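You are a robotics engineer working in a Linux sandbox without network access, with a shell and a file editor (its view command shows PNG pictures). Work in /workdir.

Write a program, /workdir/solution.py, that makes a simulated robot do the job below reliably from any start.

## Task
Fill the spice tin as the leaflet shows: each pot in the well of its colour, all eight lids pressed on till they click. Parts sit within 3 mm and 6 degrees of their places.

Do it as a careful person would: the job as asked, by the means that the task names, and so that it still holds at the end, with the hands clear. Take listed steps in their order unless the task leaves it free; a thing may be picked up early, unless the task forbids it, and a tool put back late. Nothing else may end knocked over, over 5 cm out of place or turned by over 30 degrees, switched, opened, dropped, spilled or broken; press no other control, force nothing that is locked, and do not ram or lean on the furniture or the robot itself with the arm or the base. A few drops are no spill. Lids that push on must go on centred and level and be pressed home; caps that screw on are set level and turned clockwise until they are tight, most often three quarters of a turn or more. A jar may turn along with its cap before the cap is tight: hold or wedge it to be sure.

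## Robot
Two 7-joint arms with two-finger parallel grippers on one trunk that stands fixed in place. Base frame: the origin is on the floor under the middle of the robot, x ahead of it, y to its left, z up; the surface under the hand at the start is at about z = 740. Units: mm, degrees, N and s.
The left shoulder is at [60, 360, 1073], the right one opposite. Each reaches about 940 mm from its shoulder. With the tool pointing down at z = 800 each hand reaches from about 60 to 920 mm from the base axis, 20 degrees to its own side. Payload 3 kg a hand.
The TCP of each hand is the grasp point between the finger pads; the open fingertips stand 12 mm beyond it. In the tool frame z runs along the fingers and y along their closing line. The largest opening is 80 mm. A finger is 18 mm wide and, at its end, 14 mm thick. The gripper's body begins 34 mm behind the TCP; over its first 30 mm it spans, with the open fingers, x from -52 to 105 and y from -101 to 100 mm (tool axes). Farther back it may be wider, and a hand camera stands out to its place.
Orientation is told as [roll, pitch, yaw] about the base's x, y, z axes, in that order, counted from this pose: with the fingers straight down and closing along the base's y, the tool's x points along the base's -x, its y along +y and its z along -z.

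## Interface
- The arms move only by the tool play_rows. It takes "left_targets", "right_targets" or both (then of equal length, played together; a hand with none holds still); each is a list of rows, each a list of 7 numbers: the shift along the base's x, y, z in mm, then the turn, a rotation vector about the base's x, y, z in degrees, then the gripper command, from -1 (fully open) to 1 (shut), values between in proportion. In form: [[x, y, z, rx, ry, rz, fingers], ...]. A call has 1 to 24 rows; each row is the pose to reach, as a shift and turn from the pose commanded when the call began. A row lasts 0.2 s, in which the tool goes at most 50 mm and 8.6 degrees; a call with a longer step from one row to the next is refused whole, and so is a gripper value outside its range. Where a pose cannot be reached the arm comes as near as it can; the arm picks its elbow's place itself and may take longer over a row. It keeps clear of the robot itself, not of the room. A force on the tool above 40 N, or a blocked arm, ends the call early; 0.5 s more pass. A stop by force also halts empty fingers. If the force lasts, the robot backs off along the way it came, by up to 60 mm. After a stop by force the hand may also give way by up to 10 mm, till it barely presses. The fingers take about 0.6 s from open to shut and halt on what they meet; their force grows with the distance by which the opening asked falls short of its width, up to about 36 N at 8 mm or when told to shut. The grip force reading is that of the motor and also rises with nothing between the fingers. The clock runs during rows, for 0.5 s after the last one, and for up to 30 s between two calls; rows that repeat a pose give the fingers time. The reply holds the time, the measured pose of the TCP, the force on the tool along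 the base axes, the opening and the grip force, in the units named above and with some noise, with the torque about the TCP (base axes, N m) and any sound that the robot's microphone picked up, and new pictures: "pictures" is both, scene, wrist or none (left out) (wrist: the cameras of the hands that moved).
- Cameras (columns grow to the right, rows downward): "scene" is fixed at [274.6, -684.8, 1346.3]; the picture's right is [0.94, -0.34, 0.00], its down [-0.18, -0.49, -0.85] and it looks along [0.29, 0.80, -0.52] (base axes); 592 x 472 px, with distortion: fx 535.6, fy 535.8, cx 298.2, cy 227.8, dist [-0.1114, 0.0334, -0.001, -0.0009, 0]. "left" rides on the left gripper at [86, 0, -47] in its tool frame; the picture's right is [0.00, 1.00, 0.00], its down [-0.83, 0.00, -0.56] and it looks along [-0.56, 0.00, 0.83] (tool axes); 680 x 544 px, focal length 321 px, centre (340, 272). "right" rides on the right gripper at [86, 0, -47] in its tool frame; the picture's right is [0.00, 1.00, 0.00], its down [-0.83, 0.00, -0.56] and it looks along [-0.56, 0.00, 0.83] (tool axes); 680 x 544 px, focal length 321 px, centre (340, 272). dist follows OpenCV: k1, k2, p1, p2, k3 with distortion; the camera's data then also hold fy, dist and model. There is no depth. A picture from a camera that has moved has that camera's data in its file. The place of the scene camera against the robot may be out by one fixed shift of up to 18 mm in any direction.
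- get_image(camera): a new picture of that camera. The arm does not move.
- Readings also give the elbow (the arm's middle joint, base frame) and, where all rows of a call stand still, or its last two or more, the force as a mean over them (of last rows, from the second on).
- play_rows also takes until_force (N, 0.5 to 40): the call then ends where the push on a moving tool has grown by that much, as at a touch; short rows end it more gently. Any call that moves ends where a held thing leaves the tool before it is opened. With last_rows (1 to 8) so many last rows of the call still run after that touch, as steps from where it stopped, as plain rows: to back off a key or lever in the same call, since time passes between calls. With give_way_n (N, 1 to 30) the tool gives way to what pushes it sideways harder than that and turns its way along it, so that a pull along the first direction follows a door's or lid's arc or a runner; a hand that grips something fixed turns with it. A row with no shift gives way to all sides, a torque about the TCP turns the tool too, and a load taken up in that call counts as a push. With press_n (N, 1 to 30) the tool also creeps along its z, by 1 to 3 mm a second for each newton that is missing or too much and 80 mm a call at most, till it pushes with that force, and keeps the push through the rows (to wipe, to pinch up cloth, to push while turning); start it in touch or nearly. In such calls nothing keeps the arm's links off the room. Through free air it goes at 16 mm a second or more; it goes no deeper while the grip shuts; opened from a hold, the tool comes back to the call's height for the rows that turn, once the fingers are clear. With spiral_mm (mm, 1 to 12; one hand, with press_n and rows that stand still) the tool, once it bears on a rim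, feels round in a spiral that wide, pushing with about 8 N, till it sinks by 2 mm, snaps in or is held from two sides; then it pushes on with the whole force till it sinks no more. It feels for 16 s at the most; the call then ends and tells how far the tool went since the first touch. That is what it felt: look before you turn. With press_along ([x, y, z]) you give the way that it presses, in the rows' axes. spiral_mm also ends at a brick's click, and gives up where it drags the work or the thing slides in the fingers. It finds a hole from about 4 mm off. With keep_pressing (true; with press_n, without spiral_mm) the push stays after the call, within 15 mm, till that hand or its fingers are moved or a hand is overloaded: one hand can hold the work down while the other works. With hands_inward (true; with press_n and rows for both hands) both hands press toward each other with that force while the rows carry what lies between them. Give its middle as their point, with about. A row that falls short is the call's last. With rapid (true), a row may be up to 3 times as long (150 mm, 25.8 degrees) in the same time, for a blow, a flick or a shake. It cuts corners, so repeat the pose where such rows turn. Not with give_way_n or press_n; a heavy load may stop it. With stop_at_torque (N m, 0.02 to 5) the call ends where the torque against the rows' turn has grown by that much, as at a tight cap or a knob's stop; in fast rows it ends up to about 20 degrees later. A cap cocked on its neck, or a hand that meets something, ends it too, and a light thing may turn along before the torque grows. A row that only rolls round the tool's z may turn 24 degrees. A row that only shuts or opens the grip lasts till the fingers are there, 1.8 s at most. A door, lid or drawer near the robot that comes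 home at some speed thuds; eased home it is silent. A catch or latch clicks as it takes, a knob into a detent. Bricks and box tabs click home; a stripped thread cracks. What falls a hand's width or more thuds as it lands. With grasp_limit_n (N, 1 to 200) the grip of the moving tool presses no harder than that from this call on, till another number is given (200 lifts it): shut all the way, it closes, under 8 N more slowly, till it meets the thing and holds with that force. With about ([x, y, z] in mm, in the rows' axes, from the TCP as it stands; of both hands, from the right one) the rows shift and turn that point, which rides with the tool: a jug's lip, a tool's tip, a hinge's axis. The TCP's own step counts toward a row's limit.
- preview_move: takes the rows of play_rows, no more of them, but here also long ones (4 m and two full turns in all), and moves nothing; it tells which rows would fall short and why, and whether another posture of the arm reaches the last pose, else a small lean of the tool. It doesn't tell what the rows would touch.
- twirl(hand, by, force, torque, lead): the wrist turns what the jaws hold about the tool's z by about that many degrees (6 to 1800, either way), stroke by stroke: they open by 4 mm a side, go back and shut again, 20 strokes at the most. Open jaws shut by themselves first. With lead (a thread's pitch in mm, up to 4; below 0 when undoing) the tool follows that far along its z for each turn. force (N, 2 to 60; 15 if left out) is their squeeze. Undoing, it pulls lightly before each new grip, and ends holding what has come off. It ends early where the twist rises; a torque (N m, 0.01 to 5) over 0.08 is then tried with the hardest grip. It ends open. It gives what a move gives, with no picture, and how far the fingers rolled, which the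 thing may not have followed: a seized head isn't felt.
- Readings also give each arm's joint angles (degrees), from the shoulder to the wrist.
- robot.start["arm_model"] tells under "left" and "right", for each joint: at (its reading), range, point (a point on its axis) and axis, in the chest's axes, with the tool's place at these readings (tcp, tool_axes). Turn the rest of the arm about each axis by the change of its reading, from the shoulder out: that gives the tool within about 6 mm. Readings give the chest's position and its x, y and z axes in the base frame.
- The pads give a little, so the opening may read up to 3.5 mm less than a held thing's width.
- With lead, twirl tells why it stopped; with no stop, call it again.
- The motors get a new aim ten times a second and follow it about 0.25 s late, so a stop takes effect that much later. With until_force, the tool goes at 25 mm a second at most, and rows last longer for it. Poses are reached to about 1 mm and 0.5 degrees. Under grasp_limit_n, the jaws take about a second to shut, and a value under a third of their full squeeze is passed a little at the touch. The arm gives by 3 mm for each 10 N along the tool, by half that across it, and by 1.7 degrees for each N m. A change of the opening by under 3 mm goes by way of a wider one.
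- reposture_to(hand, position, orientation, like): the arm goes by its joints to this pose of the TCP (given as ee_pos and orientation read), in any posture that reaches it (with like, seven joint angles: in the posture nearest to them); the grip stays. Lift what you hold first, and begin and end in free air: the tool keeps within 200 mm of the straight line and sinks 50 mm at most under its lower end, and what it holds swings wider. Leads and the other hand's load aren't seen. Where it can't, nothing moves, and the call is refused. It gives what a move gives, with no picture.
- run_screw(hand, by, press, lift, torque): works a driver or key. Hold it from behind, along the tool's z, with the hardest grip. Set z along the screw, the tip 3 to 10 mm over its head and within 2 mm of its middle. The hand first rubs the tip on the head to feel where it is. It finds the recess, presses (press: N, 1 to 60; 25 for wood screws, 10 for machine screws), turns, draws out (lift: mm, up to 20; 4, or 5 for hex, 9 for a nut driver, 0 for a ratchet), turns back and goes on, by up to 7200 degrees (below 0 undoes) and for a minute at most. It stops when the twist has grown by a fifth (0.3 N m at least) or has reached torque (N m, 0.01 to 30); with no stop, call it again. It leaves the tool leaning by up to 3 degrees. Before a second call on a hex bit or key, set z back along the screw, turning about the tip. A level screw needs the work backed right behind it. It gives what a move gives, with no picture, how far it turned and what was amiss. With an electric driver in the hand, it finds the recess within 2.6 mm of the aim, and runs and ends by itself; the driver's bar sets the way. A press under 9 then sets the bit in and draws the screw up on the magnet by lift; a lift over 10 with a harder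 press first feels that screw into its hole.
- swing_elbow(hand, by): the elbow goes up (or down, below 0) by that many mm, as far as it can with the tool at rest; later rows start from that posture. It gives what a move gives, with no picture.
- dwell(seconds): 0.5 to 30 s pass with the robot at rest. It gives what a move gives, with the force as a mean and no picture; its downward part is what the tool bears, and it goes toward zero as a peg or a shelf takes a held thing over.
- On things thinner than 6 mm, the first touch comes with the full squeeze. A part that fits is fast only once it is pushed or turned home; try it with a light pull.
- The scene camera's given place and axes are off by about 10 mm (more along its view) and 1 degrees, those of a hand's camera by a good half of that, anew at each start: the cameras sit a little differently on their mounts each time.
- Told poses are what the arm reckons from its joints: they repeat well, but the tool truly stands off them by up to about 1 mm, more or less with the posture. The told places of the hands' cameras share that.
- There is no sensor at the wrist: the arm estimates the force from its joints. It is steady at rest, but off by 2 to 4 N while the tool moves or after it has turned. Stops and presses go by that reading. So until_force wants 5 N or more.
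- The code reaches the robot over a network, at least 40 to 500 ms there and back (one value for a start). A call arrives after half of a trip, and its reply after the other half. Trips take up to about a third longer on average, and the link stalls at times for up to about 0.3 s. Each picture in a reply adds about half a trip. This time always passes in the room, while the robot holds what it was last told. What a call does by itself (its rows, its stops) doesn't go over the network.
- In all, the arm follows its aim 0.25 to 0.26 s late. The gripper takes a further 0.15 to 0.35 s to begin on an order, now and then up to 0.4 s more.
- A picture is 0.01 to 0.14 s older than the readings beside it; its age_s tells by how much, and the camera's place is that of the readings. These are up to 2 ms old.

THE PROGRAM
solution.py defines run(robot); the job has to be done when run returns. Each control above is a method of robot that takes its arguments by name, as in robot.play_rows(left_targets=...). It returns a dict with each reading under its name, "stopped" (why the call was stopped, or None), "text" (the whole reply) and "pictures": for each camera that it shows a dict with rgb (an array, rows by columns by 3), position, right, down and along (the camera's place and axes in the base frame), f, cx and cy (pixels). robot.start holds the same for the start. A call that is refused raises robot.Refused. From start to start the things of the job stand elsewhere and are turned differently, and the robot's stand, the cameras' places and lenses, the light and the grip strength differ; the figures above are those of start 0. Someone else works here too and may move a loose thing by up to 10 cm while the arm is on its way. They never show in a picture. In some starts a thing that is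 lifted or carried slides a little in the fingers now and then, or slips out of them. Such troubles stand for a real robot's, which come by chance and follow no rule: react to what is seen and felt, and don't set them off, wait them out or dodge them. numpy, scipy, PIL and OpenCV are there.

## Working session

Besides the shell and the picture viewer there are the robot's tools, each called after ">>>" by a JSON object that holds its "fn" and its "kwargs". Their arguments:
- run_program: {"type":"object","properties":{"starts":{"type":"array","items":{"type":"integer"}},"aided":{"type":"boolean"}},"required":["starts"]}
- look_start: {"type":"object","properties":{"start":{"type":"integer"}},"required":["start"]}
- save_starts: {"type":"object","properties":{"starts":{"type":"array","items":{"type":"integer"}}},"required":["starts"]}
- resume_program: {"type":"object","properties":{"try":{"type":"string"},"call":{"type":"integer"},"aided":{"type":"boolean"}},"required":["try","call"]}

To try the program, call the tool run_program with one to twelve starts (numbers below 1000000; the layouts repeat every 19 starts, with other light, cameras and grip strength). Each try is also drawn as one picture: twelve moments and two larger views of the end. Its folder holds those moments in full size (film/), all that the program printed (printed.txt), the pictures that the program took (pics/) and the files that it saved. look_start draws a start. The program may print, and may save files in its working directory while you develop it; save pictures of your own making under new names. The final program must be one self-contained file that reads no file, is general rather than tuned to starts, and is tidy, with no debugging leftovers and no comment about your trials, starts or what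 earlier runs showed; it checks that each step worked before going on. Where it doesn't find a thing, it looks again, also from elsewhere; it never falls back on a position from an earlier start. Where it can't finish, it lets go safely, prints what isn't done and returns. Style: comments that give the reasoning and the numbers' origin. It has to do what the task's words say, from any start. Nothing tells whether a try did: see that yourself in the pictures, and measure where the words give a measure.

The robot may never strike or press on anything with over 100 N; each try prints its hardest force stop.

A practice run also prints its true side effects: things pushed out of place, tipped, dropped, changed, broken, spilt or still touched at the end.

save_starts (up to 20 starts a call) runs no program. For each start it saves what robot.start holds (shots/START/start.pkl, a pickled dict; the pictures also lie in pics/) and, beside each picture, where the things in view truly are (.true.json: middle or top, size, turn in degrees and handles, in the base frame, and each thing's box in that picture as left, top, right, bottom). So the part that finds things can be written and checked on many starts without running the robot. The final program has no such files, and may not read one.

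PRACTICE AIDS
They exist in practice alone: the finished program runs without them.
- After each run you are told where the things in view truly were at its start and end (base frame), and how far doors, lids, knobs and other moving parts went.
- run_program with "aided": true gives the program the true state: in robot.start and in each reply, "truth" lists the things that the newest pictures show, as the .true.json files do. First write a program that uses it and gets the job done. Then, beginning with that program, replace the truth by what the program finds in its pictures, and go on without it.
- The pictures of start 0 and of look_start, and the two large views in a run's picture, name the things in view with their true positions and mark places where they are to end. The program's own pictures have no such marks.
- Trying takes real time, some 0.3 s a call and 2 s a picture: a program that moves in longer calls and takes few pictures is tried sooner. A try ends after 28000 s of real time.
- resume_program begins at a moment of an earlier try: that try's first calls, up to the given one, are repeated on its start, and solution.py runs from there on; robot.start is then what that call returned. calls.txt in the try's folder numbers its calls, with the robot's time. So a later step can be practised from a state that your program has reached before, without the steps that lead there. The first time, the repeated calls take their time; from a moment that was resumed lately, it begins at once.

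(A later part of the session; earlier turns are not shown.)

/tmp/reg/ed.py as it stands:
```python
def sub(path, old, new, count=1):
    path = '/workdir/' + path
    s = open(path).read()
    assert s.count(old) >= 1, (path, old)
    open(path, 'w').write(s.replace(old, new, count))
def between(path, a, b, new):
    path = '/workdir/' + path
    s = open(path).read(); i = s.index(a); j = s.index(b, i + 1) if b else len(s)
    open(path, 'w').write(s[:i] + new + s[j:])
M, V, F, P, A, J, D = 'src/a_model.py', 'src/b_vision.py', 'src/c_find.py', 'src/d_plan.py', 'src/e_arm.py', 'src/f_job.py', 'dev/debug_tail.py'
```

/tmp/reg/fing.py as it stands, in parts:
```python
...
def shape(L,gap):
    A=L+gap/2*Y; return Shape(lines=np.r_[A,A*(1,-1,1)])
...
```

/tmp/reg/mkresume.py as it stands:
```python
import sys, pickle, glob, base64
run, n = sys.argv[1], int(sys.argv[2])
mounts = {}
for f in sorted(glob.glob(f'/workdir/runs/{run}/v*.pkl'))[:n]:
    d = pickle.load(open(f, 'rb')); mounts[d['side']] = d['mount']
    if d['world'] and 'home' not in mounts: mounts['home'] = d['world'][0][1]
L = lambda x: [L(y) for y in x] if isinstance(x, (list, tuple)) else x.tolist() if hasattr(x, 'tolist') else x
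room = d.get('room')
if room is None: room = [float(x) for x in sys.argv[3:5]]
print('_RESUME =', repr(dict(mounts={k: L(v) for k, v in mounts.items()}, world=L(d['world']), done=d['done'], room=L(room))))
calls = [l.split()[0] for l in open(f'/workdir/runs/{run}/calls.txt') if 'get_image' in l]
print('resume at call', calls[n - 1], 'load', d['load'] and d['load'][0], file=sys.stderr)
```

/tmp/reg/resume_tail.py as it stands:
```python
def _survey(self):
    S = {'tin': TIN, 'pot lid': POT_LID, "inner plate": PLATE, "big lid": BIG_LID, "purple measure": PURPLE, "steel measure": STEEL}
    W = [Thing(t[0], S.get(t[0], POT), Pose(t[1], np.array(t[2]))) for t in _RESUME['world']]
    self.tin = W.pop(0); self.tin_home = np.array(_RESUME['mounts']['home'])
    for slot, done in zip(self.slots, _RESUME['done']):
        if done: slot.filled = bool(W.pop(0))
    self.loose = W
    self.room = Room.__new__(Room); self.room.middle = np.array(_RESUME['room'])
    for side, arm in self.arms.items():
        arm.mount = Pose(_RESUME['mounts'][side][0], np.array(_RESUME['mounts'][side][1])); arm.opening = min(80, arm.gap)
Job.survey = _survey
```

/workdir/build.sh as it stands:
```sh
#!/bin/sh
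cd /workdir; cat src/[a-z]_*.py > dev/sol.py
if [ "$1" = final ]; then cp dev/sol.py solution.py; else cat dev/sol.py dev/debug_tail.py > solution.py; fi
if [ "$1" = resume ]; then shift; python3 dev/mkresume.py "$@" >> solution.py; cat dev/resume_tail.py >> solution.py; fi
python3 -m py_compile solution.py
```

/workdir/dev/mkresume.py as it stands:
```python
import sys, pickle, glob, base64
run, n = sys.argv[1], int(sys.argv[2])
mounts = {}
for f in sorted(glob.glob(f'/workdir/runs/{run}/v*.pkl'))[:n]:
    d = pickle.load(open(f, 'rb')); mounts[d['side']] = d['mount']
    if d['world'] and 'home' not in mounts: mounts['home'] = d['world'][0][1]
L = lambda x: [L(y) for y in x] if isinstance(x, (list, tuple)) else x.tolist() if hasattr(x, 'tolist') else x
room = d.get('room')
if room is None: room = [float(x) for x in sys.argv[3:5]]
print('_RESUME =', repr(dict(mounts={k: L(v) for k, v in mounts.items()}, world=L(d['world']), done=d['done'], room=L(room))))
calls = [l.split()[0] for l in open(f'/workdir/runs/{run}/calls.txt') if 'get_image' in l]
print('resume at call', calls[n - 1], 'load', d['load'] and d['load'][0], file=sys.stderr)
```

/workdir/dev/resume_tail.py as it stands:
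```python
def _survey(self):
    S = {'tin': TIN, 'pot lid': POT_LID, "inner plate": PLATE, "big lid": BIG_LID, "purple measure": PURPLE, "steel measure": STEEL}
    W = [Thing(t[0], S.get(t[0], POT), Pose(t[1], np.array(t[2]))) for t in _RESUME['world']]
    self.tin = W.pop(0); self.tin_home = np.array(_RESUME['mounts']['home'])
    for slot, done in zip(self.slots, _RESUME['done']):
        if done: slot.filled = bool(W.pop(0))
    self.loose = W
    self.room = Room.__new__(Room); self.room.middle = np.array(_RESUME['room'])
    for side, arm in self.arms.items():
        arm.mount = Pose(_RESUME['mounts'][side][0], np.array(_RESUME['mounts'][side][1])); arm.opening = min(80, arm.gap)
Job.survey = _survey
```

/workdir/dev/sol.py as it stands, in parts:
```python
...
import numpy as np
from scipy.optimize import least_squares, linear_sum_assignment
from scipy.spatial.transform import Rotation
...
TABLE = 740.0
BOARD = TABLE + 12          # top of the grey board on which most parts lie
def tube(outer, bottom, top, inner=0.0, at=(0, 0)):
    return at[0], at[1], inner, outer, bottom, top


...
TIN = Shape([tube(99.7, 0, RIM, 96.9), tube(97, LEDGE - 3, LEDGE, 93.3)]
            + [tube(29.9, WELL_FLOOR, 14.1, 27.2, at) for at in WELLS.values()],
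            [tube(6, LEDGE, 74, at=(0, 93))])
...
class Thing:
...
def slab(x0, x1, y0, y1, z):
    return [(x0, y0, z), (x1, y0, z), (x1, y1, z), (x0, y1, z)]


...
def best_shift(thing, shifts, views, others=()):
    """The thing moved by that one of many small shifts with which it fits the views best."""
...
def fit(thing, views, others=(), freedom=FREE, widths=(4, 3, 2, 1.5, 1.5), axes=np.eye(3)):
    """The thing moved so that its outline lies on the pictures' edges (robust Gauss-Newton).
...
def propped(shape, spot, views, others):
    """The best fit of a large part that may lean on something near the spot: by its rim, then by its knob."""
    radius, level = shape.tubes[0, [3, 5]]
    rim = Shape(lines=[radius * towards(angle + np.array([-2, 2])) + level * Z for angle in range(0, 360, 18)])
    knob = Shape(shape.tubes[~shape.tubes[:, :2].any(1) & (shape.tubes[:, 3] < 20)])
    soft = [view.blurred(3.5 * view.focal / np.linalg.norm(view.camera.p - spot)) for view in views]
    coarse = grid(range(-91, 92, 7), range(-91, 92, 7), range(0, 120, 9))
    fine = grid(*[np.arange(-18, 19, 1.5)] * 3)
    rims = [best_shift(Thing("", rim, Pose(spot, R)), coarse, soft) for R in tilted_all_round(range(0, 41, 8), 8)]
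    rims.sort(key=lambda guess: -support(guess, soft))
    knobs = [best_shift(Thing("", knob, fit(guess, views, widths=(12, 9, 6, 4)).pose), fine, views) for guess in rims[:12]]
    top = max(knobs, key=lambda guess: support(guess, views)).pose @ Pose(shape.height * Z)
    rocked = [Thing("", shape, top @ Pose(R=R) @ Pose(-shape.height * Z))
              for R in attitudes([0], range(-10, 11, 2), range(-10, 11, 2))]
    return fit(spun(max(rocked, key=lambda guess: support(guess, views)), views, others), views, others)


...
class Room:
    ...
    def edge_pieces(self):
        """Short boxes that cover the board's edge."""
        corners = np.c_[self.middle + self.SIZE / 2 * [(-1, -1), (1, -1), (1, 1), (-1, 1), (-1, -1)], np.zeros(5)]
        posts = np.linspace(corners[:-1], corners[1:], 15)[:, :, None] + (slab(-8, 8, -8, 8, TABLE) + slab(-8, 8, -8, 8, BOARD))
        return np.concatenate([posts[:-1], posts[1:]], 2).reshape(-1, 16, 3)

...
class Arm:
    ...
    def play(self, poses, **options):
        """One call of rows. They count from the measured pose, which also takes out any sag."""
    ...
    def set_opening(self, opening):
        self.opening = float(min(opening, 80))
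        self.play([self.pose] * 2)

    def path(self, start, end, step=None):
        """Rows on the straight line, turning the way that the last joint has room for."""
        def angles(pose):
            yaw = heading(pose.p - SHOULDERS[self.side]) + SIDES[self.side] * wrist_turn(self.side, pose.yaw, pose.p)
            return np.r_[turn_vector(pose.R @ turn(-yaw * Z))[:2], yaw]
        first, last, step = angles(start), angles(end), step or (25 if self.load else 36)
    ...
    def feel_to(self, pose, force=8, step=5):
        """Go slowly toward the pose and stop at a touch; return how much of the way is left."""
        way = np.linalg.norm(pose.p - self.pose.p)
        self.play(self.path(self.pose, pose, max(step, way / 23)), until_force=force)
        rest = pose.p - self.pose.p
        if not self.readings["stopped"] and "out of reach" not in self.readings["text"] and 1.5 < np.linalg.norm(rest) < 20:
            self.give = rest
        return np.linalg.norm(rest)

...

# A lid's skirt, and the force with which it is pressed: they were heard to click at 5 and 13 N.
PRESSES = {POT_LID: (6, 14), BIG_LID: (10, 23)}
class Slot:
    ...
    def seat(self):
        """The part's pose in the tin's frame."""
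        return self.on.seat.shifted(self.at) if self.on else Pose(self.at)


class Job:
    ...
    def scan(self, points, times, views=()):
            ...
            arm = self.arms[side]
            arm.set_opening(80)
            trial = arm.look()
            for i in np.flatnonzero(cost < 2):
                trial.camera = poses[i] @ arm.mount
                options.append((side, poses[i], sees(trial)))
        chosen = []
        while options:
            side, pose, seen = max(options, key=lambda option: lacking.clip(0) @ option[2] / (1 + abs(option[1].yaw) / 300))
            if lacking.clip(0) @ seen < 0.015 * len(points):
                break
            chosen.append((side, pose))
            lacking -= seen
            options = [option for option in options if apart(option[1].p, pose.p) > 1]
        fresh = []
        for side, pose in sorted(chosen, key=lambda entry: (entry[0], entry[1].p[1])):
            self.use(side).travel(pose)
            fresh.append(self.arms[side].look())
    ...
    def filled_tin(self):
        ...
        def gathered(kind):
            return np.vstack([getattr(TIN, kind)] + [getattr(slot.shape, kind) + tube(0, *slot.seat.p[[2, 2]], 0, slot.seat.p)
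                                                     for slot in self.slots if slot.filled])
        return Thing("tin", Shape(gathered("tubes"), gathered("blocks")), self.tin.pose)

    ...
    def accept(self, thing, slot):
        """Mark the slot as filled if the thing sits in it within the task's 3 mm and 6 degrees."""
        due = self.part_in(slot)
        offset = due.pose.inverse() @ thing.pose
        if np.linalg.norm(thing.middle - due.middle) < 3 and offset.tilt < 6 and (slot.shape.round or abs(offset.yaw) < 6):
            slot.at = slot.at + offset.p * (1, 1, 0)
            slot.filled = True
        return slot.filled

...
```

```bash
cd /workdir; sed -n 331,660p src/f_job.py; cat dev/debug_tail.py; cat dev/sum.sh
```

```text
                if outside.min() < 20 or outside.max() > 190:   # across its edge, or the table's
                    continue
                pose = pose.at_height(TABLE)
            free = min(distance_to(other, pose.apply(footprint)).min() for other in others)
            if free > 15 and min(apart(pose.p, PARKED[s] * (1, -1, 1)) for s in sides) > HANDS_APART + 10:
                reach = max(apart(pose.p, SHOULDERS[s]) for s in sides)
                unhandy = max(reach - handy, 460 - reach, 0)
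                options.append((unhandy - 2 * min(free, 100) + 0.1 * apart(pose.p, thing.pose.p), pose))
        places = []
        for _, pose in sorted(options, key=lambda option: option[0]):
            if all(apart(pose.p, old.p) > 100 or abs(wrap(pose.yaw - old.yaw)) > 1 for old in places):
                places.append(pose)
        return places[:30]

    # Handling

    def pick(self, thing, grasps, grasp, slack=4.5):
        """Look closely, grip and check the grip. If that fails, the thing counts as missing."""
        arm, hold, width = self.arm, grasps.pose(grasp), grasps.width[grasp]
        hand = thing.pose @ hold
        gaps = width + np.linspace(WIDE, NARROW, 6)
        free = clearance(np.tile(hand.R, (6, 1, 1)), np.tile(hand.p, (6, 1)), gaps, self.others(), self.room)
        arm.set_opening(gaps[np.argmax(np.minimum(free, 2.5).round(1))])
        way_out = unit(Z - hand.R[2, 1] * hand.R[:, 1])         # as upright as the pads allow
        arm.travel(hand.shifted(90 * way_out))
        self.loose.remove(thing)
        far = arm.look()
        self.recheck(thing, [far])
        if arm.feel_to((thing.pose @ hold).shifted(32 * way_out)) > 3:
            raise Setback("something is in the hand's way")
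        near = arm.look()
        self.recheck(thing, [near])
        self.recheck(thing, [near, far])
        if arm.feel_to(thing.pose @ hold, step=3) > 3:
            raise Setback("something is in the hand's way")
        arm.set_opening(0)
        if not max(width - slack, 2) < arm.gap < width + 2:     # the pads give by up to 3.5
            raise Setback("the fingers missed it")
        arm.load = thing.at(arm.pose.inverse() @ thing.pose)
        if grasps is not GRASPS[thing.shape]:
            arm.load = lined_up(arm.load, arm.gap)
        if self.in_tin(thing) and not thing.shape.large:
            self.clear_the_ledge()

    def clear_the_ledge(self):
        """Draw the load away from the tin's wall, or it would lift the tin by the ledge (93.3 inside)."""
        outward = (self.arm.pose.apply(self.arm.load.points) - self.tin.pose.p) * (1, 1, 0)
        farthest = max(outward, key=np.linalg.norm)
        if np.linalg.norm(farthest) > 92:
            self.arm.feel_to(self.arm.pose.shifted(4 * Z - 6 * unit(farthest)), step=2)

    def best_spin(self, goal, attitude=None):
        """The least cost of bringing the load to the goal, and the load's turn about the goal's axis for it."""
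        arm = self.arm
        spins = [upright((0, 0, 0), spin) @ (attitude or Pose())
                 for spin in (ALL_ROUND if arm.load.shape.round or attitude else (0,))]
        poses = [goal @ spin @ arm.load.pose.inverse() for spin in spins]
        R, p = np.array([pose.R for pose in poses]), np.array([pose.p for pose in poses])
        cost = costs(R, p, np.full(len(p), arm.gap + NARROW), self.others(), self.room)[arm.side]
        return cost.min(), spins[cost.argmin()]

    def lower_to(self, pose):
        """Bring the load down to this pose, or till it touches."""
        hand = pose @ self.arm.load.pose.inverse()
        self.arm.travel(hand)
        if self.arm.feel_to(hand.shifted(10 * Z)) < 3:
            self.arm.feel_to(hand.shifted(-1 * Z), force=6, step=1.5)

    def set_down(self, places):
        """Stand the load on the first of the places that suits the way it is held."""
        arm = self.arm
        for place in places:
            cost, spin = self.best_spin(place)
            if cost < np.inf:
                arm.travel(place @ spin @ arm.load.pose.inverse())
                self.check_load()
                self.lower_to(place @ spin)
                self.loose.append(arm.let_go().at(place))
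                return
        self.topple()

    def topple(self):
        """Let the load go as nearly upright and as low as the hand allows, so that it tips onto its foot."""
        arm, hold, options = self.arm, self.arm.load.pose.inverse(), []
        (release,), (level,) = release_costs(arm.load.shape, hold.R[None], hold.p[None])
        places = self.stopovers(arm.load.at(arm.pose @ arm.load.pose), arm.side)
        for i, place in itertools.product(np.argsort(release)[:8], places):
            pose = Pose(level[i] * Z, RELEASES[i]) @ arm.load.pose
            cost, spin = self.best_spin(place, upright(pose.p * (1, 1, 0), pose.yaw).inverse() @ pose)
            options.append((release[i] + cost + places.index(place) / 5, place @ spin))
        cost, pose = min(options, key=lambda option: option[0], default=(np.inf, None))
        if cost == np.inf:
            raise Setback("there is no place to put it down")
        self.lower_to(pose)
        thing, arm.load = arm.load.at(pose), None
        arm.set_opening(arm.gap + WIDE)
        if abs(hold.R[2, 1]) > 0.9 and not thing.shape.round:
            # A measure on its side can only be held by its faces: a fingertip tips it over instead.
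            arm.move(arm.pose.at_height(thing.points[:, 2].max() + FINGERTIP - 6))
            arm.feel_to(arm.pose.shifted(-(WIDE / 2 + BODIES[thing.shape][0]) * unit(thing.pose.R[:, 2] * (1, 1, 0))))
        arm.feel_to(arm.pose.shifted(50 * arm.pose.R[:, 2]))    # what leans on the hand slides off it
        arm.travel(upright(arm.pose.p, arm.pose.yaw))
        self.find_missing(pose.p)

    def stand_up(self, thing):
        """Take a fallen or cramped thing to a free place and turn it as far toward upright as one grasp allows."""
        choices = [(fallen_grasps(thing), 4.5)] if thing.fallen else []
        for grasps, slack in (*choices, (rough_grasps(thing, self.tin), 30)):
            tables = grasp_costs(thing, self.others(thing), self.room, grasps=grasps)
            cost, side, grasp = min((np.min(table + grasps.cost), side, np.argmin(table + grasps.cost))
                                    for side, table in tables.items())
            if cost < np.inf:
                self.use(side)
                self.pick(thing, grasps, grasp, slack)
                return self.topple()
        self.loose.remove(thing)
        raise Setback("the hand cannot get at it")

    def take_aim(self):
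        """Update load and tin from one picture of both; say whether the load has kept its place."""
        before = self.arm.load.pose
        view, held = self.check_load()
        if not held.shape.large and not self.track_tin([view], [held]):
            raise Setback("the tin is not where it was")
        slide = before.inverse() @ self.arm.load.pose
        return np.linalg.norm(slide.p) < 3 and slide.tilt < 4

    def lower_into(self, slot):
        """Aim twice, lower, and press a lid; say whether the part went home."""
        arm = self.arm
        seat = slot.seat.shifted(pot_drop(arm.load.pose.tilt) * Z) if slot.shape is POT else slot.seat
        cost, spin = self.best_spin(self.tin.pose @ seat)
        if cost == np.inf:
            raise Setback("it cannot be put in as it is held")

        def aim(above):
            return (self.tin.pose @ seat @ spin @ arm.load.pose.inverse()).shifted(above * Z)

        arm.travel(aim(60))
        if not self.take_aim() or arm.feel_to(aim(24)) > 3 or not self.take_aim():
            return False
        arm.move(aim(20))
        if slot.shape not in PRESSES:
            return arm.feel_to(aim(0), force=7, step=1.5) < 3
        skirt, force = PRESSES[slot.shape]
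        if arm.feel_to(aim(skirt), force=7, step=2) < 3:
            arm.feel_to(aim(-0.8 * force), force, step=1.5)     # the arm gives by some 0.6 mm a newton
        return arm.clicked

    def put_in(self, slot):
        arm = self.arm
        if not any(self.lower_into(slot) for _ in range(3)):
            raise Setback("it did not go home")
        arm.let_go()
        arm.set_opening(80)
        # Plate and measures have more play, and one view tells their height poorly.
        seen = self.part_at(slot, [arm.look()] if slot.shape.round else self.views_of_tin())
        if not seen or not self.accept(seen, slot):
            raise Setback("it is not seen to sit right")

    def room_for(self, thing, slot, cost):
        """The shift of the tin that best lowers the cost of bringing the thing to its slot, or None."""
        start, best = self.tin.pose, (cost, None)
        for distance, angle in itertools.product(range(45, 171, 25), (180, 155, 205, 135, 225, 120, 240)):
            place = start.shifted(distance * towards(angle))
            way = np.linspace(start.p, place.p, 6)[1:]
            free = all(distance_to(other, way, TIN.radius).min() > 4 for other in self.loose)
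            if free and self.room.off_board(place.p) < -TIN.radius and distance / 10 + 5 < best[0]:
                self.tin.pose = place
                cost = self.plan(thing, slot)[0] + distance / 10
                if cost < best[0]:
                    best = cost, place.p - start.p
        self.tin.pose = start
        return best[1]

    def slide_tin(self, by):
        """By the knob of the inner plate, which sits inside the wall and keyed to it."""
        plate, riding = self.part_in(self.plate), [self.tin, *self.seated()]
        here = grasp_costs(plate, self.others(), self.room)
        there = grasp_costs(plate.at(plate.pose.shifted(by)),
                            self.loose + [other.at(other.pose.shifted(by)) for other in riding], self.room)
        cost, side, grasp = best_carry(PLATE, here, there)
        if cost == np.inf:
            raise Setback("the tin cannot be slid")
        arm, hold = self.use(side), self.plate.seat @ GRASPS[PLATE].pose(grasp)
        arm.set_opening(32)
        arm.travel((self.tin.pose @ hold).shifted(70 * Z))
        if not self.track_tin([arm.look()]):
            raise Setback("the tin is not where it was")
        if arm.feel_to(self.tin.pose @ hold) > 3:
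            raise Setback("something is in the hand's way")
        arm.set_opening(0)
        start = arm.pose
        arm.feel_to(start.shifted(by), force=20)
        went = (arm.pose.p - start.p) * (1, 1, 0)
        self.tin.pose, self.slid = self.tin.pose.shifted(went), self.slid + went
        arm.set_opening(32)
        arm.move(arm.pose.shifted(70 * Z))
        self.locate_tin(self.views_of_tin())

    def choose(self, slot):
        """The part for the slot, if one is known.

        One that lies in the tin goes first, as it is in the way. Otherwise the lids farthest
        from the left arm go to the wells nearest the right.
        """
        things = sorted((thing for thing in self.loose if thing.name == slot.name),
                        key=lambda thing: -apart(thing.pose.p, SHOULDERS["left"]))
        things = [thing for thing in things if self.in_tin(thing)] or things
        slots = sorted((other for other in self.slots if other.name == slot.name and not other.filled),
                       key=lambda other: apart(self.tin.pose.apply(other.seat.p), SHOULDERS["right"]))
        return things[min(slots.index(slot), len(things) - 1)] if things else None

    def advance(self, slot):
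        """One step that brings a part nearer to the slot."""
        if slot is self.big_lid and np.linalg.norm(self.slid) > 15:
            return self.slide_tin(-self.slid)
        thing = self.choose(slot)
        if not thing:
            raise Setback("it is not to be seen")
        cost, side, grasp, stopover = self.plan(thing, slot)
        if cost == np.inf and (thing.fallen or thing.shape.round) and not thing.shape.large:
            return self.stand_up(thing)
        if cost > 18 and slot in self.measures:
            by = self.room_for(thing, slot, cost)
            if by is not None:
                return self.slide_tin(by)
        if cost == np.inf:
            self.loose.remove(thing)
            raise Setback("the hand cannot get at it")
        if slot.shape.large and not stopover:
            # Once held, it hides the tin. The plate has 1 mm of play, about as much as the arms disagree.
            self.locate_tin(self.views_of_tin(side))
        self.use(side)
        self.pick(thing, GRASPS[thing.shape], grasp)
        if stopover:
            self.set_down([stopover])
        else:
            self.put_in(slot)

    def free_hand(self):
        """Put down what is still held, and lift the hand clear."""
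        arm = self.arm
        if arm.load:
            self.set_down(self.stopovers(arm.load.at(arm.pose @ arm.load.pose)))
        elif arm.opening == 0:
            arm.set_opening(arm.gap + NARROW)
        arm.move(arm.over(arm.pose))

    def recover(self, slot):
        """After a setback, find out anew where the tin and the part are."""
        last_seen = self.arm.pose.p
        self.free_hand()
        slot.filled = slot.shape in PRESSES and any(arm.clicked for arm in self.arms.values())
        views = self.views_of_tin()
        if not slot.shape.large:
            self.locate_tin(views)
        lost = any(other.name == slot.name for other in self.missing())
        if lost and not slot.filled and apart(last_seen, self.part_in(slot).pose.p) < 90:
            seen = self.confirm(self.part_in(slot), views) if slot.shape is POT else self.part_at(slot, views)
            if seen:
                self.loose.append(Thing(slot.name, slot.shape, seen.pose))
        self.find_missing(last_seen)
        thing = self.choose(slot) if not slot.filled else None
        if thing and slot.shape not in PRESSES and self.accept(thing, slot):    # it fell into place
            self.loose.remove(thing)

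    def fill(self, slot):
        for arm in self.arms.values():
            arm.clicked = False
        upset = False
        for _ in range(12):
            try:
                if upset:
                    self.recover(slot)
                upset = False
                if not slot.filled:
                    self.advance(slot)
                if slot.filled:
                    return
            except Setback as setback:
                print(f"{slot.label}: {setback}")
                self.room.snags.append(self.arm.pose)
                upset = True
        raise Setback(f"the {slot.label} could not be put in")

    def survey(self):
        views = self.get_bearings()
        views = self.scan(self.table_points(beside=90), 3, views)
        self.track_tin(views)
        for thing in self.standing(views):
            self.add(thing)
        self.name_new_pots([], views)
        self.find_missing()

    def work(self):
        """The leaflet's order. Among pots and lids the far ones go first, while the view is free."""
        def far_first(slots):
            return sorted(slots, key=lambda slot: -self.part_in(slot).pose.p[0])

        self.survey()
        for slot in (self.pots[0], *far_first(self.pots[1:]), *far_first(self.lids),
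                     self.plate, *self.measures, self.big_lid):
            self.fill(slot)

    def wind_up(self):
        """End with both hands empty and clear, whatever went before."""
        with contextlib.suppress(Setback):
            self.free_hand()
        with contextlib.suppress(Setback):
            if self.arm.load:
                self.arm.feel_to(self.arm.pose.at_height(TABLE), force=6)
                self.arm.let_go()
        for arm in self.arms.values():
            with contextlib.suppress(Setback):
                arm.park()


def run(robot):
    job = Job(robot)
    try:
        job.work()
    except Setback as setback:
        print(f"Stopped: {setback}.")
    finally:
        job.wind_up()
    undone = [slot.label for slot in job.slots if not slot.filled]
    print("Not done: " + ", ".join(undone) if undone else "The tin is filled and shut.")


# ---- DEV ONLY ----
import pickle as _pk, time as _time, traceback as _tb
np.set_printoptions(suppress=True, precision=1, linewidth=250)
_LOG = []; _N = [0]; _TRUTH = [None]; _R = [None]
def log(*a):
    with open('log.txt', 'a') as f: print(f"[{_R[0]['time_s'] if _R[0] else 0:.0f}]", *a, file=f)
_MID = {TIN: (0,0,38), PLATE: (0,0,10.3), BIG_LID: (0,0,23.5), POT: (0,0,19), POT_LID: (0,0,12), PURPLE: (34,0,7.4), STEEL: (37,0,5.4)}
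def _err(th):
    if not _TRUTH[0]: return ''
    c = th.pose.apply(_MID[th.shape]); key = {TIN:'spice tin',PLATE:'plate',BIG_LID:'big round',POT:' pot',POT_LID:'pot lid',PURPLE:'purple',STEEL:'steel'}[th.shape]
    T = [t for t in _TRUTH[0] if key in t['name'] and np.linalg.norm(c - t['centre']) < 30]
    if not T: return 'err -'
    t = min(T, key=lambda t: np.linalg.norm(c - t['centre']))
    return f"err {c - t['centre']} tilt {th.pose.tilt:.1f}/{t['tilt']}" + ('' if th.shape.round else f" dyaw {wrap(th.pose.yaw - t['yaw']):.1f}")
def _P(p): return f"{p.p} y{p.yaw:.1f} t{p.tilt:.1f}"
def _look(self):
    self.call('get_image', camera=self.side); reply = self.readings; _TRUTH[0] = reply.get('truth'); _N[0] += 1
    v = View(reply["pictures"][self.side], self.pose.p, self.gap, self.mount); v.n = _N[0]
    pic = dict(reply["pictures"][self.side]); pic['rgb'] = cv2.imencode('.jpg', pic['rgb'], [1, 97, cv2.IMWRITE_JPEG_SAMPLING_FACTOR, cv2.IMWRITE_JPEG_SAMPLING_FACTOR_444])[1]
    J = _JOB[0]; S = lambda t: (t.name, t.pose.p, t.pose.R)
    _pk.dump(dict(pic=pic, tcp=self.pose.p, gap=self.gap, mount=(self.mount.p, self.mount.R), truth=_TRUTH[0], side=self.side,
                  load=S(self.load) if self.load else None, world=[S(t) for t in J.others()] if J.tin else [], room=J.room and J.room.middle, done=[bool(s.filled) for s in J.slots]), open(f'v{_N[0]:03d}.pkl', 'wb'))
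    return v
Arm.look = _look
_JOB = [None]
def _wrap(cls, name, before=None, after=None):
    if not hasattr(cls, name): return
    f = getattr(cls, name)
    def g(self, *a, **k):
        if before: before(self, *a, **k)
        try: r = f(self, *a, **k)
        except Setback as e:
            if not hasattr(e, 'told'): e.told = 1; log('!! SETBACK in', name, str(e)[:150])
            raise
        if after: after(self, r, *a, **k)
        return r
    setattr(cls, name, g)
def _init(self, r, *a): _JOB[0] = self; _R[0] = self.arms['left'].readings
_wrap(Job, '__init__', after=_init)
def _played(self, r, poses, **k):
    R = self.readings
    extra = [l[:110].replace('the force on the tool changed by as much as was asked; the commanded pose now li', 'FORCE') for l in R['text'].split('\n') if not l.startswith(('left_','right_','chest','time_s','left joints','right joints'))]
    if R['left_elbow'][1] > 470 and R['left_ee_pos'][1] < 500: log('!! elbow', R['left_elbow'])
    extra = [e for e in extra if not e.startswith(('stops so', 'hardest'))]
    if extra: log('    play', self.side[0], k, 'left', poses[-1].p - self.pose.p, 'F', R[self.side + '_force'], 'gap', self.gap, extra)
_wrap(Arm, 'play', after=_played)
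_wrap(Job, 'recover', before=lambda s, slot: log('!! RECOVER', slot.label, _P(s.arm.pose), s.arm.gap, [l[:150] for l in _R[0]['text'].split('\n') if l.startswith(('heard', 'stopped'))]))
_QUIET = [0]
_wrap(Job, 'room_for', before=lambda *a: _QUIET.append(1), after=lambda *a: _QUIET.pop())
_wrap(Job, 'plan', after=lambda s, r, th, slot: _QUIET[-1] or log('PLAN', slot.label, _P(th.pose), f'cost {r[0]:.1f}', r[1], 'lean', GRASPS[th.shape].lean[r[2]], 'w', GRASPS[th.shape].width[r[2]], 'via ' + _P(r[3]) if r[3] else ''))
_wrap(Job, 'recheck', after=lambda s, r, th, views: log('  recheck', [v.n for v in views], r, f'{support(th, views, s.others(th)):.2f}', _P(th.pose), _err(th)))
_G = [None]; _simplest = simplest
def simplest(g, views, others=()):
    _G[0] = g, [_support(x, views, others) for x in g]; return _simplest(g, views, others)
def _cl(s, r):
    view, h = r; arm = s.arm; log('  load', view.n, ' '.join(f'{x:.2f}' for x in _G[0][1]), arm.load.pose.p, 'axis', np.degrees(arm.load.pose.R[:2, 2]), 'gap', arm.gap, _err(h))
_wrap(Job, 'check_load', after=_cl)
_wrap(Job, 'pick', after=lambda s, r, th, G, g, *a: log('  picked', *a, s.arm.load.pose.p, np.degrees(s.arm.load.pose.R[:2, 2]), s.arm.gap, np.int32(_R[0][s.arm.side + '_joint angles'])))
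_SUP = [0]; _support = support
def support(*a, **k):
    _SUP[0] = _support(*a, **k); return _SUP[0]
_wrap(Job, 'track_tin', after=lambda s, r, views, *a: log('  tin', [v.n for v in views][-3:], r, f'{_SUP[0]:.2f}', _P(s.tin.pose), _err(s.tin)))
_wrap(Job, 'scan', after=lambda s, r, *a: r and log('STOCK', r[0].n, r[-1].n, {}))
_wrap(Job, 'name_new_pots', after=lambda s, r, old, views: log('  new', [(t.name, _P(t.pose)) for t in s.loose if t not in old and (old or t.pose.tilt > .1)], 'missing', [x.label for x in s.missing()]))
_identify = identify
def identify(suspect, views, others):
    r = _identify(suspect, views, others)
    log('!! IDENT', [v.n for v in nearest_views(views, suspect.middle, others)], _P(suspect.pose), f'{_SUP[0]:.2f}', *((_P(r.pose), _err(r)) if r else [None]))
    _pk.dump(([k for k in ('POT', 'POT_LID', 'PURPLE', 'STEEL') if globals()[k] is suspect.shape][0], suspect.pose.p, suspect.pose.R, [v.n for v in views], r and (r.pose.p, r.pose.R)), open(f'id{views[-1].n:03d}.pkl', 'wb'))
    return r
_gone = is_gone
def is_gone(thing, views, others):
    r = _gone(thing, views, others)
    if r: log('!! GONE', thing.name, _P(thing.pose), f'{_SUP[0]:.2f}')
    return r
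_Q = lambda s: np.int32(_R[0][s.arm.side + '_joint angles'])
_wrap(Job, 'stand_up', before=lambda s, th: log('!! STAND UP', th.name, _P(th.pose)))
_wrap(Job, 'lower_to', after=lambda s, r, pose: log('  lowered', _P(pose), 'hand', s.arm.side, _P(s.arm.pose), _Q(s), _R[0][s.arm.side + '_elbow']))
_wrap(Job, 'find_missing', before=lambda s, *a, **k: log('!! FIND', [x.label for x in s.missing()], a))
def _pa(s, r, slot, views):
    log('  sits', slot.label, [x.n for x in views], *((r.middle - s.part_in(slot).middle, f'tilt {r.pose.tilt:.1f}', np.round(_G[0][1], 2).tolist(), _err(r)) if r else [None]))
_wrap(Job, 'part_at', after=_pa)
_wrap(Job, 'slide_tin', before=lambda s, by: log('SLIDE', by))
_run = run
def run(robot):
    t = _time.process_time()
    try: _run(robot)
    except BaseException: log(_tb.format_exc()); print(_tb.format_exc()[-300:])
    log('END', [s.label for s in _JOB[0].slots if not s.filled], f'cpu {_time.process_time() - t:.0f} pics {_N[0]}')
for r in /workdir/runs/$1*; do echo == $(basename $r); grep -E "!!|END|SLIDE|Error|reach" $r/log.txt | grep -v "FIND \[\]" | cut -c1-${2:-150} | head -${3:-14}; done
```

```bash
cd /workdir; ls runs | tail -12; grep -n -B8 -A6 "!!" runs/025_*143*/log.txt | cut -c1-260 | head -70; awk 'length>120 {print FILENAME": "FNR": "length}' src/*.py
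```

```text
024_start140
024_start141
025_start142
025_start143
025_start144
025_start145
025_start146
025_start147
025_start148
025_start149
025_start150
025_start151
1-[86] STOCK 1 23 {}
2-[86]   tin [21, 22, 23] True 0.83 [784.6 229.9 751.8] y-90.1 t0.0 err [-0.4 -0.1 -0.2] tilt 0.0/0 dyaw -0.1
3-[86]   new [('salt', '[644.8 515.8 753.1] y-0.1 t1.0')] missing []
4:[86] !! FIND [] ()
5-[86] PLAN salt pot [644.8 515.8 753.1] y-0.1 t1.0 cost 1.5 left lean 0.0 w 50.0 
6-[125]   recheck [24] None 0.72 [644.1 515.4 753. ] y0.2 t1.0 err [-1.1 -0.4  1. ] tilt 1.0/0
7-[129]   recheck [25] None 0.64 [643.6 515.  752.7] y-0.0 t0.5 err [-1.3 -0.8  0.7] tilt 0.5/0
8-[129]   recheck [25, 24] None 0.79 [644.4 515.7 752. ] y-0.1 t0.3 err [-0.5 -0.3  0. ] tilt 0.3/0
9-[134]   picked [ -0.2  -0.1 -37.5] [ 0.2 -0.3] 48.3 [-16  35   1 113  -1  31   2]
10-[140]   load 26 0.61 0.64 0.64 [ -0.2   0.1 -41.9] axis [ 0.2 -0.3] gap 48.3 err [-0.6  0.2  0.5] tilt 0.2/1
src/c_find.py: 126: 123
src/c_find.py: 315: 128
src/e_arm.py: 104: 124
src/f_job.py: 111: 124
src/f_job.py: 227: 126
src/f_job.py: 297: 123
```

```bash
cd /workdir; grep -n -i -B5 -A4 "40 N\|above\|blocked" runs/025_start143/log.txt | cut -c1-330 | head -50; grep -c . runs/025_start143/calls.txt; for r in runs/02[0-5]*; do n=$(grep -c "play . {} " $r/log.txt); echo -n "$(basename $r):$n "; done
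```

```text
57-[313]   sits curry leaf pot [47] [-0.4  0.6  0. ] tilt 0.0 [0.63, 0.67] err [-0.5 -0.6 -0.2] tilt 0.0/0
58-[313] PLAN chilli pot [547.8 -36.2 740. ] y-0.0 t0.0 cost 3.8 left lean -5.0 w 50.0 
59-[321]   recheck [48] None 0.73 [547.7 -36.7 740. ] y0.0 t0.0 err [-0.3 -0.7  0. ] tilt 0.0/0
60-[324]   recheck [49] None 0.70 [548.  -35.9 740. ] y-0.0 t0.0 err [-0.   0.1  0. ] tilt 0.0/0
61-[324]   recheck [49, 48] None 0.76 [547.8 -36.4 740. ] y-0.0 t0.0 err [-0.2 -0.4  0. ] tilt 0.0/0
62:[329]     play l {} left [ 0.1 -0.2  0.1] F [0.2, -0.9, -0.6] gap 48.6 ['stopped in row 1 (left hand): the force on the tool passed its limit at 40 N (the readings are from after the ']
63-[329]   picked [ -2.6  -0.1 -37.8] [5.1 0. ] 48.6 [ 26  39  12 111 -17  25  10]
64-[334]   load 50 0.62 0.63 0.63 [ -2.6  -0.  -37.9] axis [5.1 0.1] gap 48.6 err [ 0.1  0.1 -0. ] tilt 0.3/0
65-[334]   tin [50] True 0.75 [785.1 230.  752.3] y-90.0 t0.0 err [0.1 0.  0.3] tilt 0.0/0 dyaw -0.0
66-[338]   load 51 0.62 0.63 0.63 [ -2.6   0.  -37.8] axis [5.1 0.1] gap 48.6 err [-0.2 -0.8  0.2] tilt 0.2/0
538
020_start76:0 020_start78:0 020_start79:0 020_start80:0 020_start83:0 020_start85:0 020_start88:0 020_start91:0 020_start92:0 020_start93:0 021_start100:0 021_start104:0 021_start106:0 021_start108:0 021_start113:0 021_start95:0 021_start96:0 021_start98:0 022_start114:0 022_start115:0 022_start117:0 022_start119:0 022_start125:0 022_start127:0 023_start130:0 023_start131:0 023_start132:0 023_start133:0 023_start134:0 023_start135:0 024_start136:0 024_start137:0 024_start138:0 024_start139:1 024_start140:1 024_start141:0 025_start142:0 025_start143:1 025_start144:0 025_start145:0 025_start146:0 025_start147:0 025_start148:0 025_start149:0 025_start150:0 025_start151:0 
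```

```bash
cd /workdir; python3 - <<'E'
import sys; sys.path.insert(0,'dev')
from ed import *
sub(M,"from scipy.optimize import least_squares, linear_sum_assignment","from scipy.optimize import linear_sum_assignment")
sub(F,"""    knobs = [best_shift(Thing("", knob, fit(guess, views, widths=(12, 9, 6, 4)).pose), fine, views) for guess in rims[:12]]
""","""    knobs = [best_shift(Thing("", knob, fit(guess, views, widths=(12, 9, 6, 4)).pose), fine, views)
             for guess in rims[:12]]
""")
sub(F,"""        posts = np.linspace(corners[:-1], corners[1:], 15)[:, :, None] + (slab(-8, 8, -8, 8, TABLE) + slab(-8, 8, -8, 8, BOARD))
""","""        post = slab(-8, 8, -8, 8, TABLE) + slab(-8, 8, -8, 8, BOARD)
        posts = np.linspace(corners[:-1], corners[1:], 15)[:, :, None] + post
""")
sub(A,"""        if not self.readings["stopped"] and "out of reach" not in self.readings["text"] and 1.5 < np.linalg.norm(rest) < 20:
""","""        ran_through = not self.readings["stopped"] and "out of reach" not in self.readings["text"]
        if ran_through and 1.5 < np.linalg.norm(rest) < 20:
""")
sub(A,"""        self.play([self.pose] * 2)
""","""        self.play([self.pose] * 2)

    def shut(self):
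        \"\"\"A limit above the full squeeze of 36 N takes nothing from the grip, but slows the jaws.\"\"\"
        self.opening = 0.0
        self.play([self.pose] * 2, grasp_limit_n=60)
""")
s=open(J).read(); print(s.count("arm.set_opening(0)")); open(J,'w').write(s.replace("arm.set_opening(0)","arm.shut()"))
sub(J,"""            side, pose, seen = max(options, key=lambda option: lacking.clip(0) @ option[2] / (1 + abs(option[1].yaw) / 300))
""","""            gains = [lacking.clip(0) @ seen / (1 + abs(pose.yaw) / 300) for _, pose, seen in options]
            side, pose, seen = options[np.argmax(gains)]
""")
sub(J,"""            return np.vstack([getattr(TIN, kind)] + [getattr(slot.shape, kind) + tube(0, *slot.seat.p[[2, 2]], 0, slot.seat.p)
                                                     for slot in self.slots if slot.filled])
""","""            parts = [getattr(slot.shape, kind) + tube(0, *slot.seat.p[[2, 2]], 0, slot.seat.p)
                     for slot in self.slots if slot.filled]
            return np.vstack([getattr(TIN, kind), *parts])
""")
sub(J,"""        if np.linalg.norm(thing.middle - due.middle) < 3 and offset.tilt < 6 and (slot.shape.round or abs(offset.yaw) < 6):
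""","""        askew = max(offset.tilt, 0 if slot.shape.round else abs(offset.yaw))
        if np.linalg.norm(thing.middle - due.middle) < 3 and askew < 6:
""")
sub(J,"# A lid's skirt, and the force with which it is pressed: they were heard to click at 5 and 13 N.","# A lid's skirt, and the force with which it is pressed: a margin over the 5 and 13 N at which it snaps on.")
E
grep -n least_squares src/* dev/debug_tail.py; ./build.sh; awk 'length>120' dev/sol.py; python3 -m pyflakes dev/sol.py 2>&1 | head
```

```text
2
python3.13: No module named pyflakes
```

>>> {"fn": "run_program", "kwargs": {"starts": [152,153,154], "aided": true}}

```text
start 152: the program ran to its end; ended at 845 s after 467 calls; force stops 0; side effects: none; picture: runs/026_start152/film.png
truly, at the start (base frame, mm): round spice tin middle [735.0, 180.0, 790.0], turned -90.0 degrees; salt pot middle [591.0, 503.0, 771.0], turned 25.0 degrees; chilli pot middle [477.0, 57.0, 759.0], turned 161.0 degrees; turmeric pot middle [585.0, 259.0, 771.0], turned 87.0 degrees; mustard pot middle [661.0, 331.0, 771.0], turned 130.0 degrees; curry leaf pot middle [559.0, -243.0, 771.0], turned -158.0 degrees; dal pot middle [556.0, 601.0, 771.0], turned -78.0 degrees; cumin pot middle [643.0, 15.0, 771.0], turned -90.0 degrees; small steel measure middle [782.0, 332.0, 757.0], turned 0.0 degrees; purple measure middle [779.0, 28.0, 759.0], turned 0.0 degrees; notched inner plate middle [793.0, 586.0, 762.0], turned 37.0 degrees; pot lid middle [474.0, 356.0, 752.0], turned 172.0 degrees; pot lid middle [494.0, 269.0, 752.0], turned 3.0 degrees; pot lid middle [578.0, 373.0, 764.0], turned 99.0 degrees; pot lid middle [479.0, -34.0, 752.0], turned -112.0 degrees; pot lid middle [588.0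, -154.0, 764.0], turned 3.0 degrees
truly, at the end (base frame, mm): round spice tin middle [735.0, 180.0, 790.0], turned -90.0 degrees; small steel measure middle [693.0, 179.0, 822.0], turned -90.0 degrees; purple measure middle [778.0, 181.0, 824.0], turned -90.0 degrees; notched inner plate middle [736.0, 180.0, 824.0], turned -90.0 degrees; big round lid middle [735.0, 180.0, 842.0], turned 170.0 degrees
The tin is filled and shut.

start 153: the program ran to its end; ended at 988 s after 571 calls; force stops 0; side effects: none; picture: runs/026_start153/film.png
truly, at the start (base frame, mm): round spice tin middle [685.0, 130.0, 790.0], turned -90.0 degrees; salt pot middle [484.0, 597.0, 759.0], turned -44.0 degrees; chilli pot middle [517.0, -104.0, 771.0], turned -90.0 degrees; turmeric pot middle [537.0, 265.0, 771.0], turned 21.0 degrees; mustard pot middle [431.0, 259.0, 759.0], turned 90.0 degrees; curry leaf pot middle [435.0, -107.0, 759.0], turned -73.0 degrees; dal pot middle [470.0, 461.0, 767.0], turned -147.0 degrees; cumin pot middle [593.0, -35.0, 771.0], turned -90.0 degrees; small steel measure middle [638.0, 299.0, 757.0], turned 179.0 degrees; purple measure middle [729.0, -22.0, 759.0], turned 0.0 degrees; notched inner plate middle [666.0, 437.0, 762.0], turned 95.0 degrees; pot lid middle [460.0, 350.0, 758.0], turned -172.0 degrees; pot lid middle [418.0, 87.0, 752.0], turned -33.0 degrees; pot lid middle [517.0, 130.0, 764.0], turned -90.0 degrees; pot lid middle [508.0, 0.0, 764.0], turned 99.0 degrees; pot lid middle [418.0, -20.0, 752.0], turned 15.0 degrees
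truly, at the end (base frame, mm): round spice tin middle [685.0, 130.0, 790.0], turned -90.0 degrees; small steel measure middle [643.0, 126.0, 822.0], turned -90.0 degrees; purple measure middle [727.0, 130.0, 824.0], turned -90.0 degrees; notched inner plate middle [685.0, 129.0, 824.0], turned -90.0 degrees; big round lid middle [685.0, 130.0, 842.0], turned -72.0 degrees
The tin is filled and shut.

start 154: the program ran to its end; ended at 922 s after 477 calls; force stops 0; side effects: none; picture: runs/026_start154/film.png
truly, at the start (base frame, mm): round spice tin middle [685.0, 30.0, 790.0], turned -90.0 degrees; salt pot middle [510.0, 498.0, 759.0], turned 17.0 degrees; chilli pot middle [424.0, -49.0, 759.0], turned 155.0 degrees; turmeric pot middle [541.0, 322.0, 771.0], turned -43.0 degrees; mustard pot middle [439.0, 141.0, 759.0], turned -12.0 degrees; curry leaf pot middle [607.0, -200.0, 771.0], turned -91.0 degrees; dal pot middle [600.0, 499.0, 759.0], turned 162.0 degrees; cumin pot middle [433.0, -384.0, 759.0], turned 76.0 degrees; small steel measure middle [732.0, 182.0, 757.0], turned 0.0 degrees; purple measure middle [729.0, -122.0, 759.0], turned 0.0 degrees; notched inner plate middle [717.0, 342.0, 762.0], turned -90.0 degrees; pot lid middle [440.0, 60.0, 752.0], turned -115.0 degrees; pot lid middle [433.0, 303.0, 752.0], turned -29.0 degrees; pot lid middle [528.0, 59.0, 764.0], turned -136.0 degrees; pot lid middle [433.0, -180.0, 752.0], turned 139.0 degrees; pot lid middle [517.0, -126.0, 764.0], turned -90.0 degrees
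truly, at the end (base frame, mm): round spice tin middle [685.0, 30.0, 790.0], turned -90.0 degrees; small steel measure middle [644.0, 29.0, 822.0], turned -90.0 degrees; notched inner plate middle [686.0, 31.0, 824.0], turned -90.0 degrees; big round lid middle [685.0, 30.0, 842.0], turned -150.0 degrees
The tin is filled and shut.
```

```bash
cd /workdir; sh dev/sum.sh 026; for r in 025_start151 026_start152 026_start153 026_start154; do grep "picked" runs/$r/log.txt | sed -E 's/.*\] ([0-9.]+) \[.*/\1/' | tr '\n' ' '; echo; done; grep "sits" runs/026_start153/log.txt | cut -c1-200; ls runs/026_start153 | grep -v pkl
```

```text
== 026_start152
[845] END [] cpu 85 pics 126
== 026_start153
[68] !! FIND ["cumin pot's lid"] ()
[199] !! IDENT [50, 47, 48, 49] [ 484.2 -263.5  751.7] y0.1 t27.0 0.66 [ 483.  -263.7  751.7] y-166.8 t25.7 err -
[988] END [] cpu 97 pics 153
== 026_start154
[922] END [] cpu 78 pics 125
48.3 48.3 48.6 48.6 48.6 48.6 48.6 48.6 15.4 15.4 15.7 15.7 15.7 15.4 15.4 20.8 10.0 10.3 10.0 28.9 
48.5 48.5 48.7 48.6 48.5 48.7 48.5 15.4 15.5 15.6 15.4 15.4 15.6 15.4 21.0 38.5 10.1 24.5 10.2 29.2 
48.6 48.6 48.3 48.6 48.3 48.3 48.6 15.3 15.6 15.6 15.6 15.3 15.3 15.3 20.7 38.7 10.2 26.4 10.2 29.1 
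48.4 48.5 48.4 48.6 48.4 48.4 48.4 15.3 15.3 15.3 15.3 15.5 15.2 15.3 20.7 38.5 10.0 24.4 10.0 29.1 
[240]   sits salt pot [55] [-0.1 -0.8  0. ] tilt 0.0 [0.68, 0.7] err [-0.2 -0.2  0.1] tilt 0.0/0
[270]   sits mustard pot [60] [0.3 0.1 0. ] tilt 0.0 [0.53, 0.52] err [-0.4 -0.4 -0. ] tilt 0.0/0
[300]   sits turmeric pot [65] [-0.4  0.1  0. ] tilt 0.0 [0.64, 0.67] err [-0.1 -0.2 -0.1] tilt 0.0/0
[332]   sits curry leaf pot [70] [-0.4  0.5  0. ] tilt 0.0 [0.59, 0.63] err [-0.8 -0.1  0.2] tilt 0.0/0
[366]   sits chilli pot [75] [-0.1 -0.   0. ] tilt 0.0 [0.56, 0.57] err [-0.1 -0.3  0.6] tilt 0.0/0
[403]   sits dal pot [80] [-0.4  0.4  0. ] tilt 0.0 [0.6, 0.63] err [-0.1 -0.2 -0.2] tilt 0.0/0
[447]   sits cumin pot [85] [-0.2  0.3  0. ] tilt 0.0 [0.59, 0.61] err [ 0.2 -0.2 -0.1] tilt 0.0/0
[486]   sits mustard pot's lid [90] [-0.7 -0.1  0. ] tilt 0.0 [0.65, 0.65] err [ 0.1 -0.6 -0.1] tilt 0.0/0
[516]   sits turmeric pot's lid [95] [-0.  -0.2  0. ] tilt 0.0 [0.72, 0.72] err [-0.2  0.4 -0.3] tilt 0.0/0
[547]   sits curry leaf pot's lid [100] [0.1 0.5 0. ] tilt 0.0 [0.58, 0.58] err [-0.4 -0.4 -0.2] tilt 0.0/0
[578]   sits salt pot's lid [105] [-0.9  0.5  0. ] tilt 0.0 [0.66, 0.65] err [-0.1  0.3 -0.2] tilt 0.0/0
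[619]   sits chilli pot's lid [110] [ 0.5 -0.2  0. ] tilt 0.0 [0.66, 0.66] err -
[659]   sits dal pot's lid [115] [ 0.9 -0.1  0. ] tilt 0.0 [0.67, 0.66] err [-0.  -0.1 -0.1] tilt 0.0/0
[695]   sits cumin pot's lid [120] [0.6 0.1 0. ] tilt 0.0 [0.63, 0.64] err -
[750]   sits inner plate [127, 128] [-0.1 -1.   0. ] tilt 0.0 [0.76, 0.77] err [-0.1 -0.5  0.1] tilt 0.0/0 dyaw 0.3
[841]   sits purple measure [136, 137] [-0.3 -0.5  0. ] tilt 0.0 [0.8, 0.82] err [-0.4  0.1  0.6] tilt 0.0/0 dyaw 0.4
[928]   sits steel measure [145, 146] [-0.1 -1.1  0. ] tilt 0.0 [0.71, 0.76] err [-0.4  0.3  0.4] tilt 0.0/0 dyaw -0.0
[980]   sits big lid [153] [0.1 0.2 0. ] tilt 0.0 [0.75, 0.78] err -
calls.txt
film
film.png
log.txt
pics
printed.txt
solution.py
```

```bash
cd /workdir; ./build.sh final; grep -c "DEV ONLY" solution.py; grep -n "truth\|open(" solution.py; cp solution.py dev/final_v1.py
```

```text
0
```

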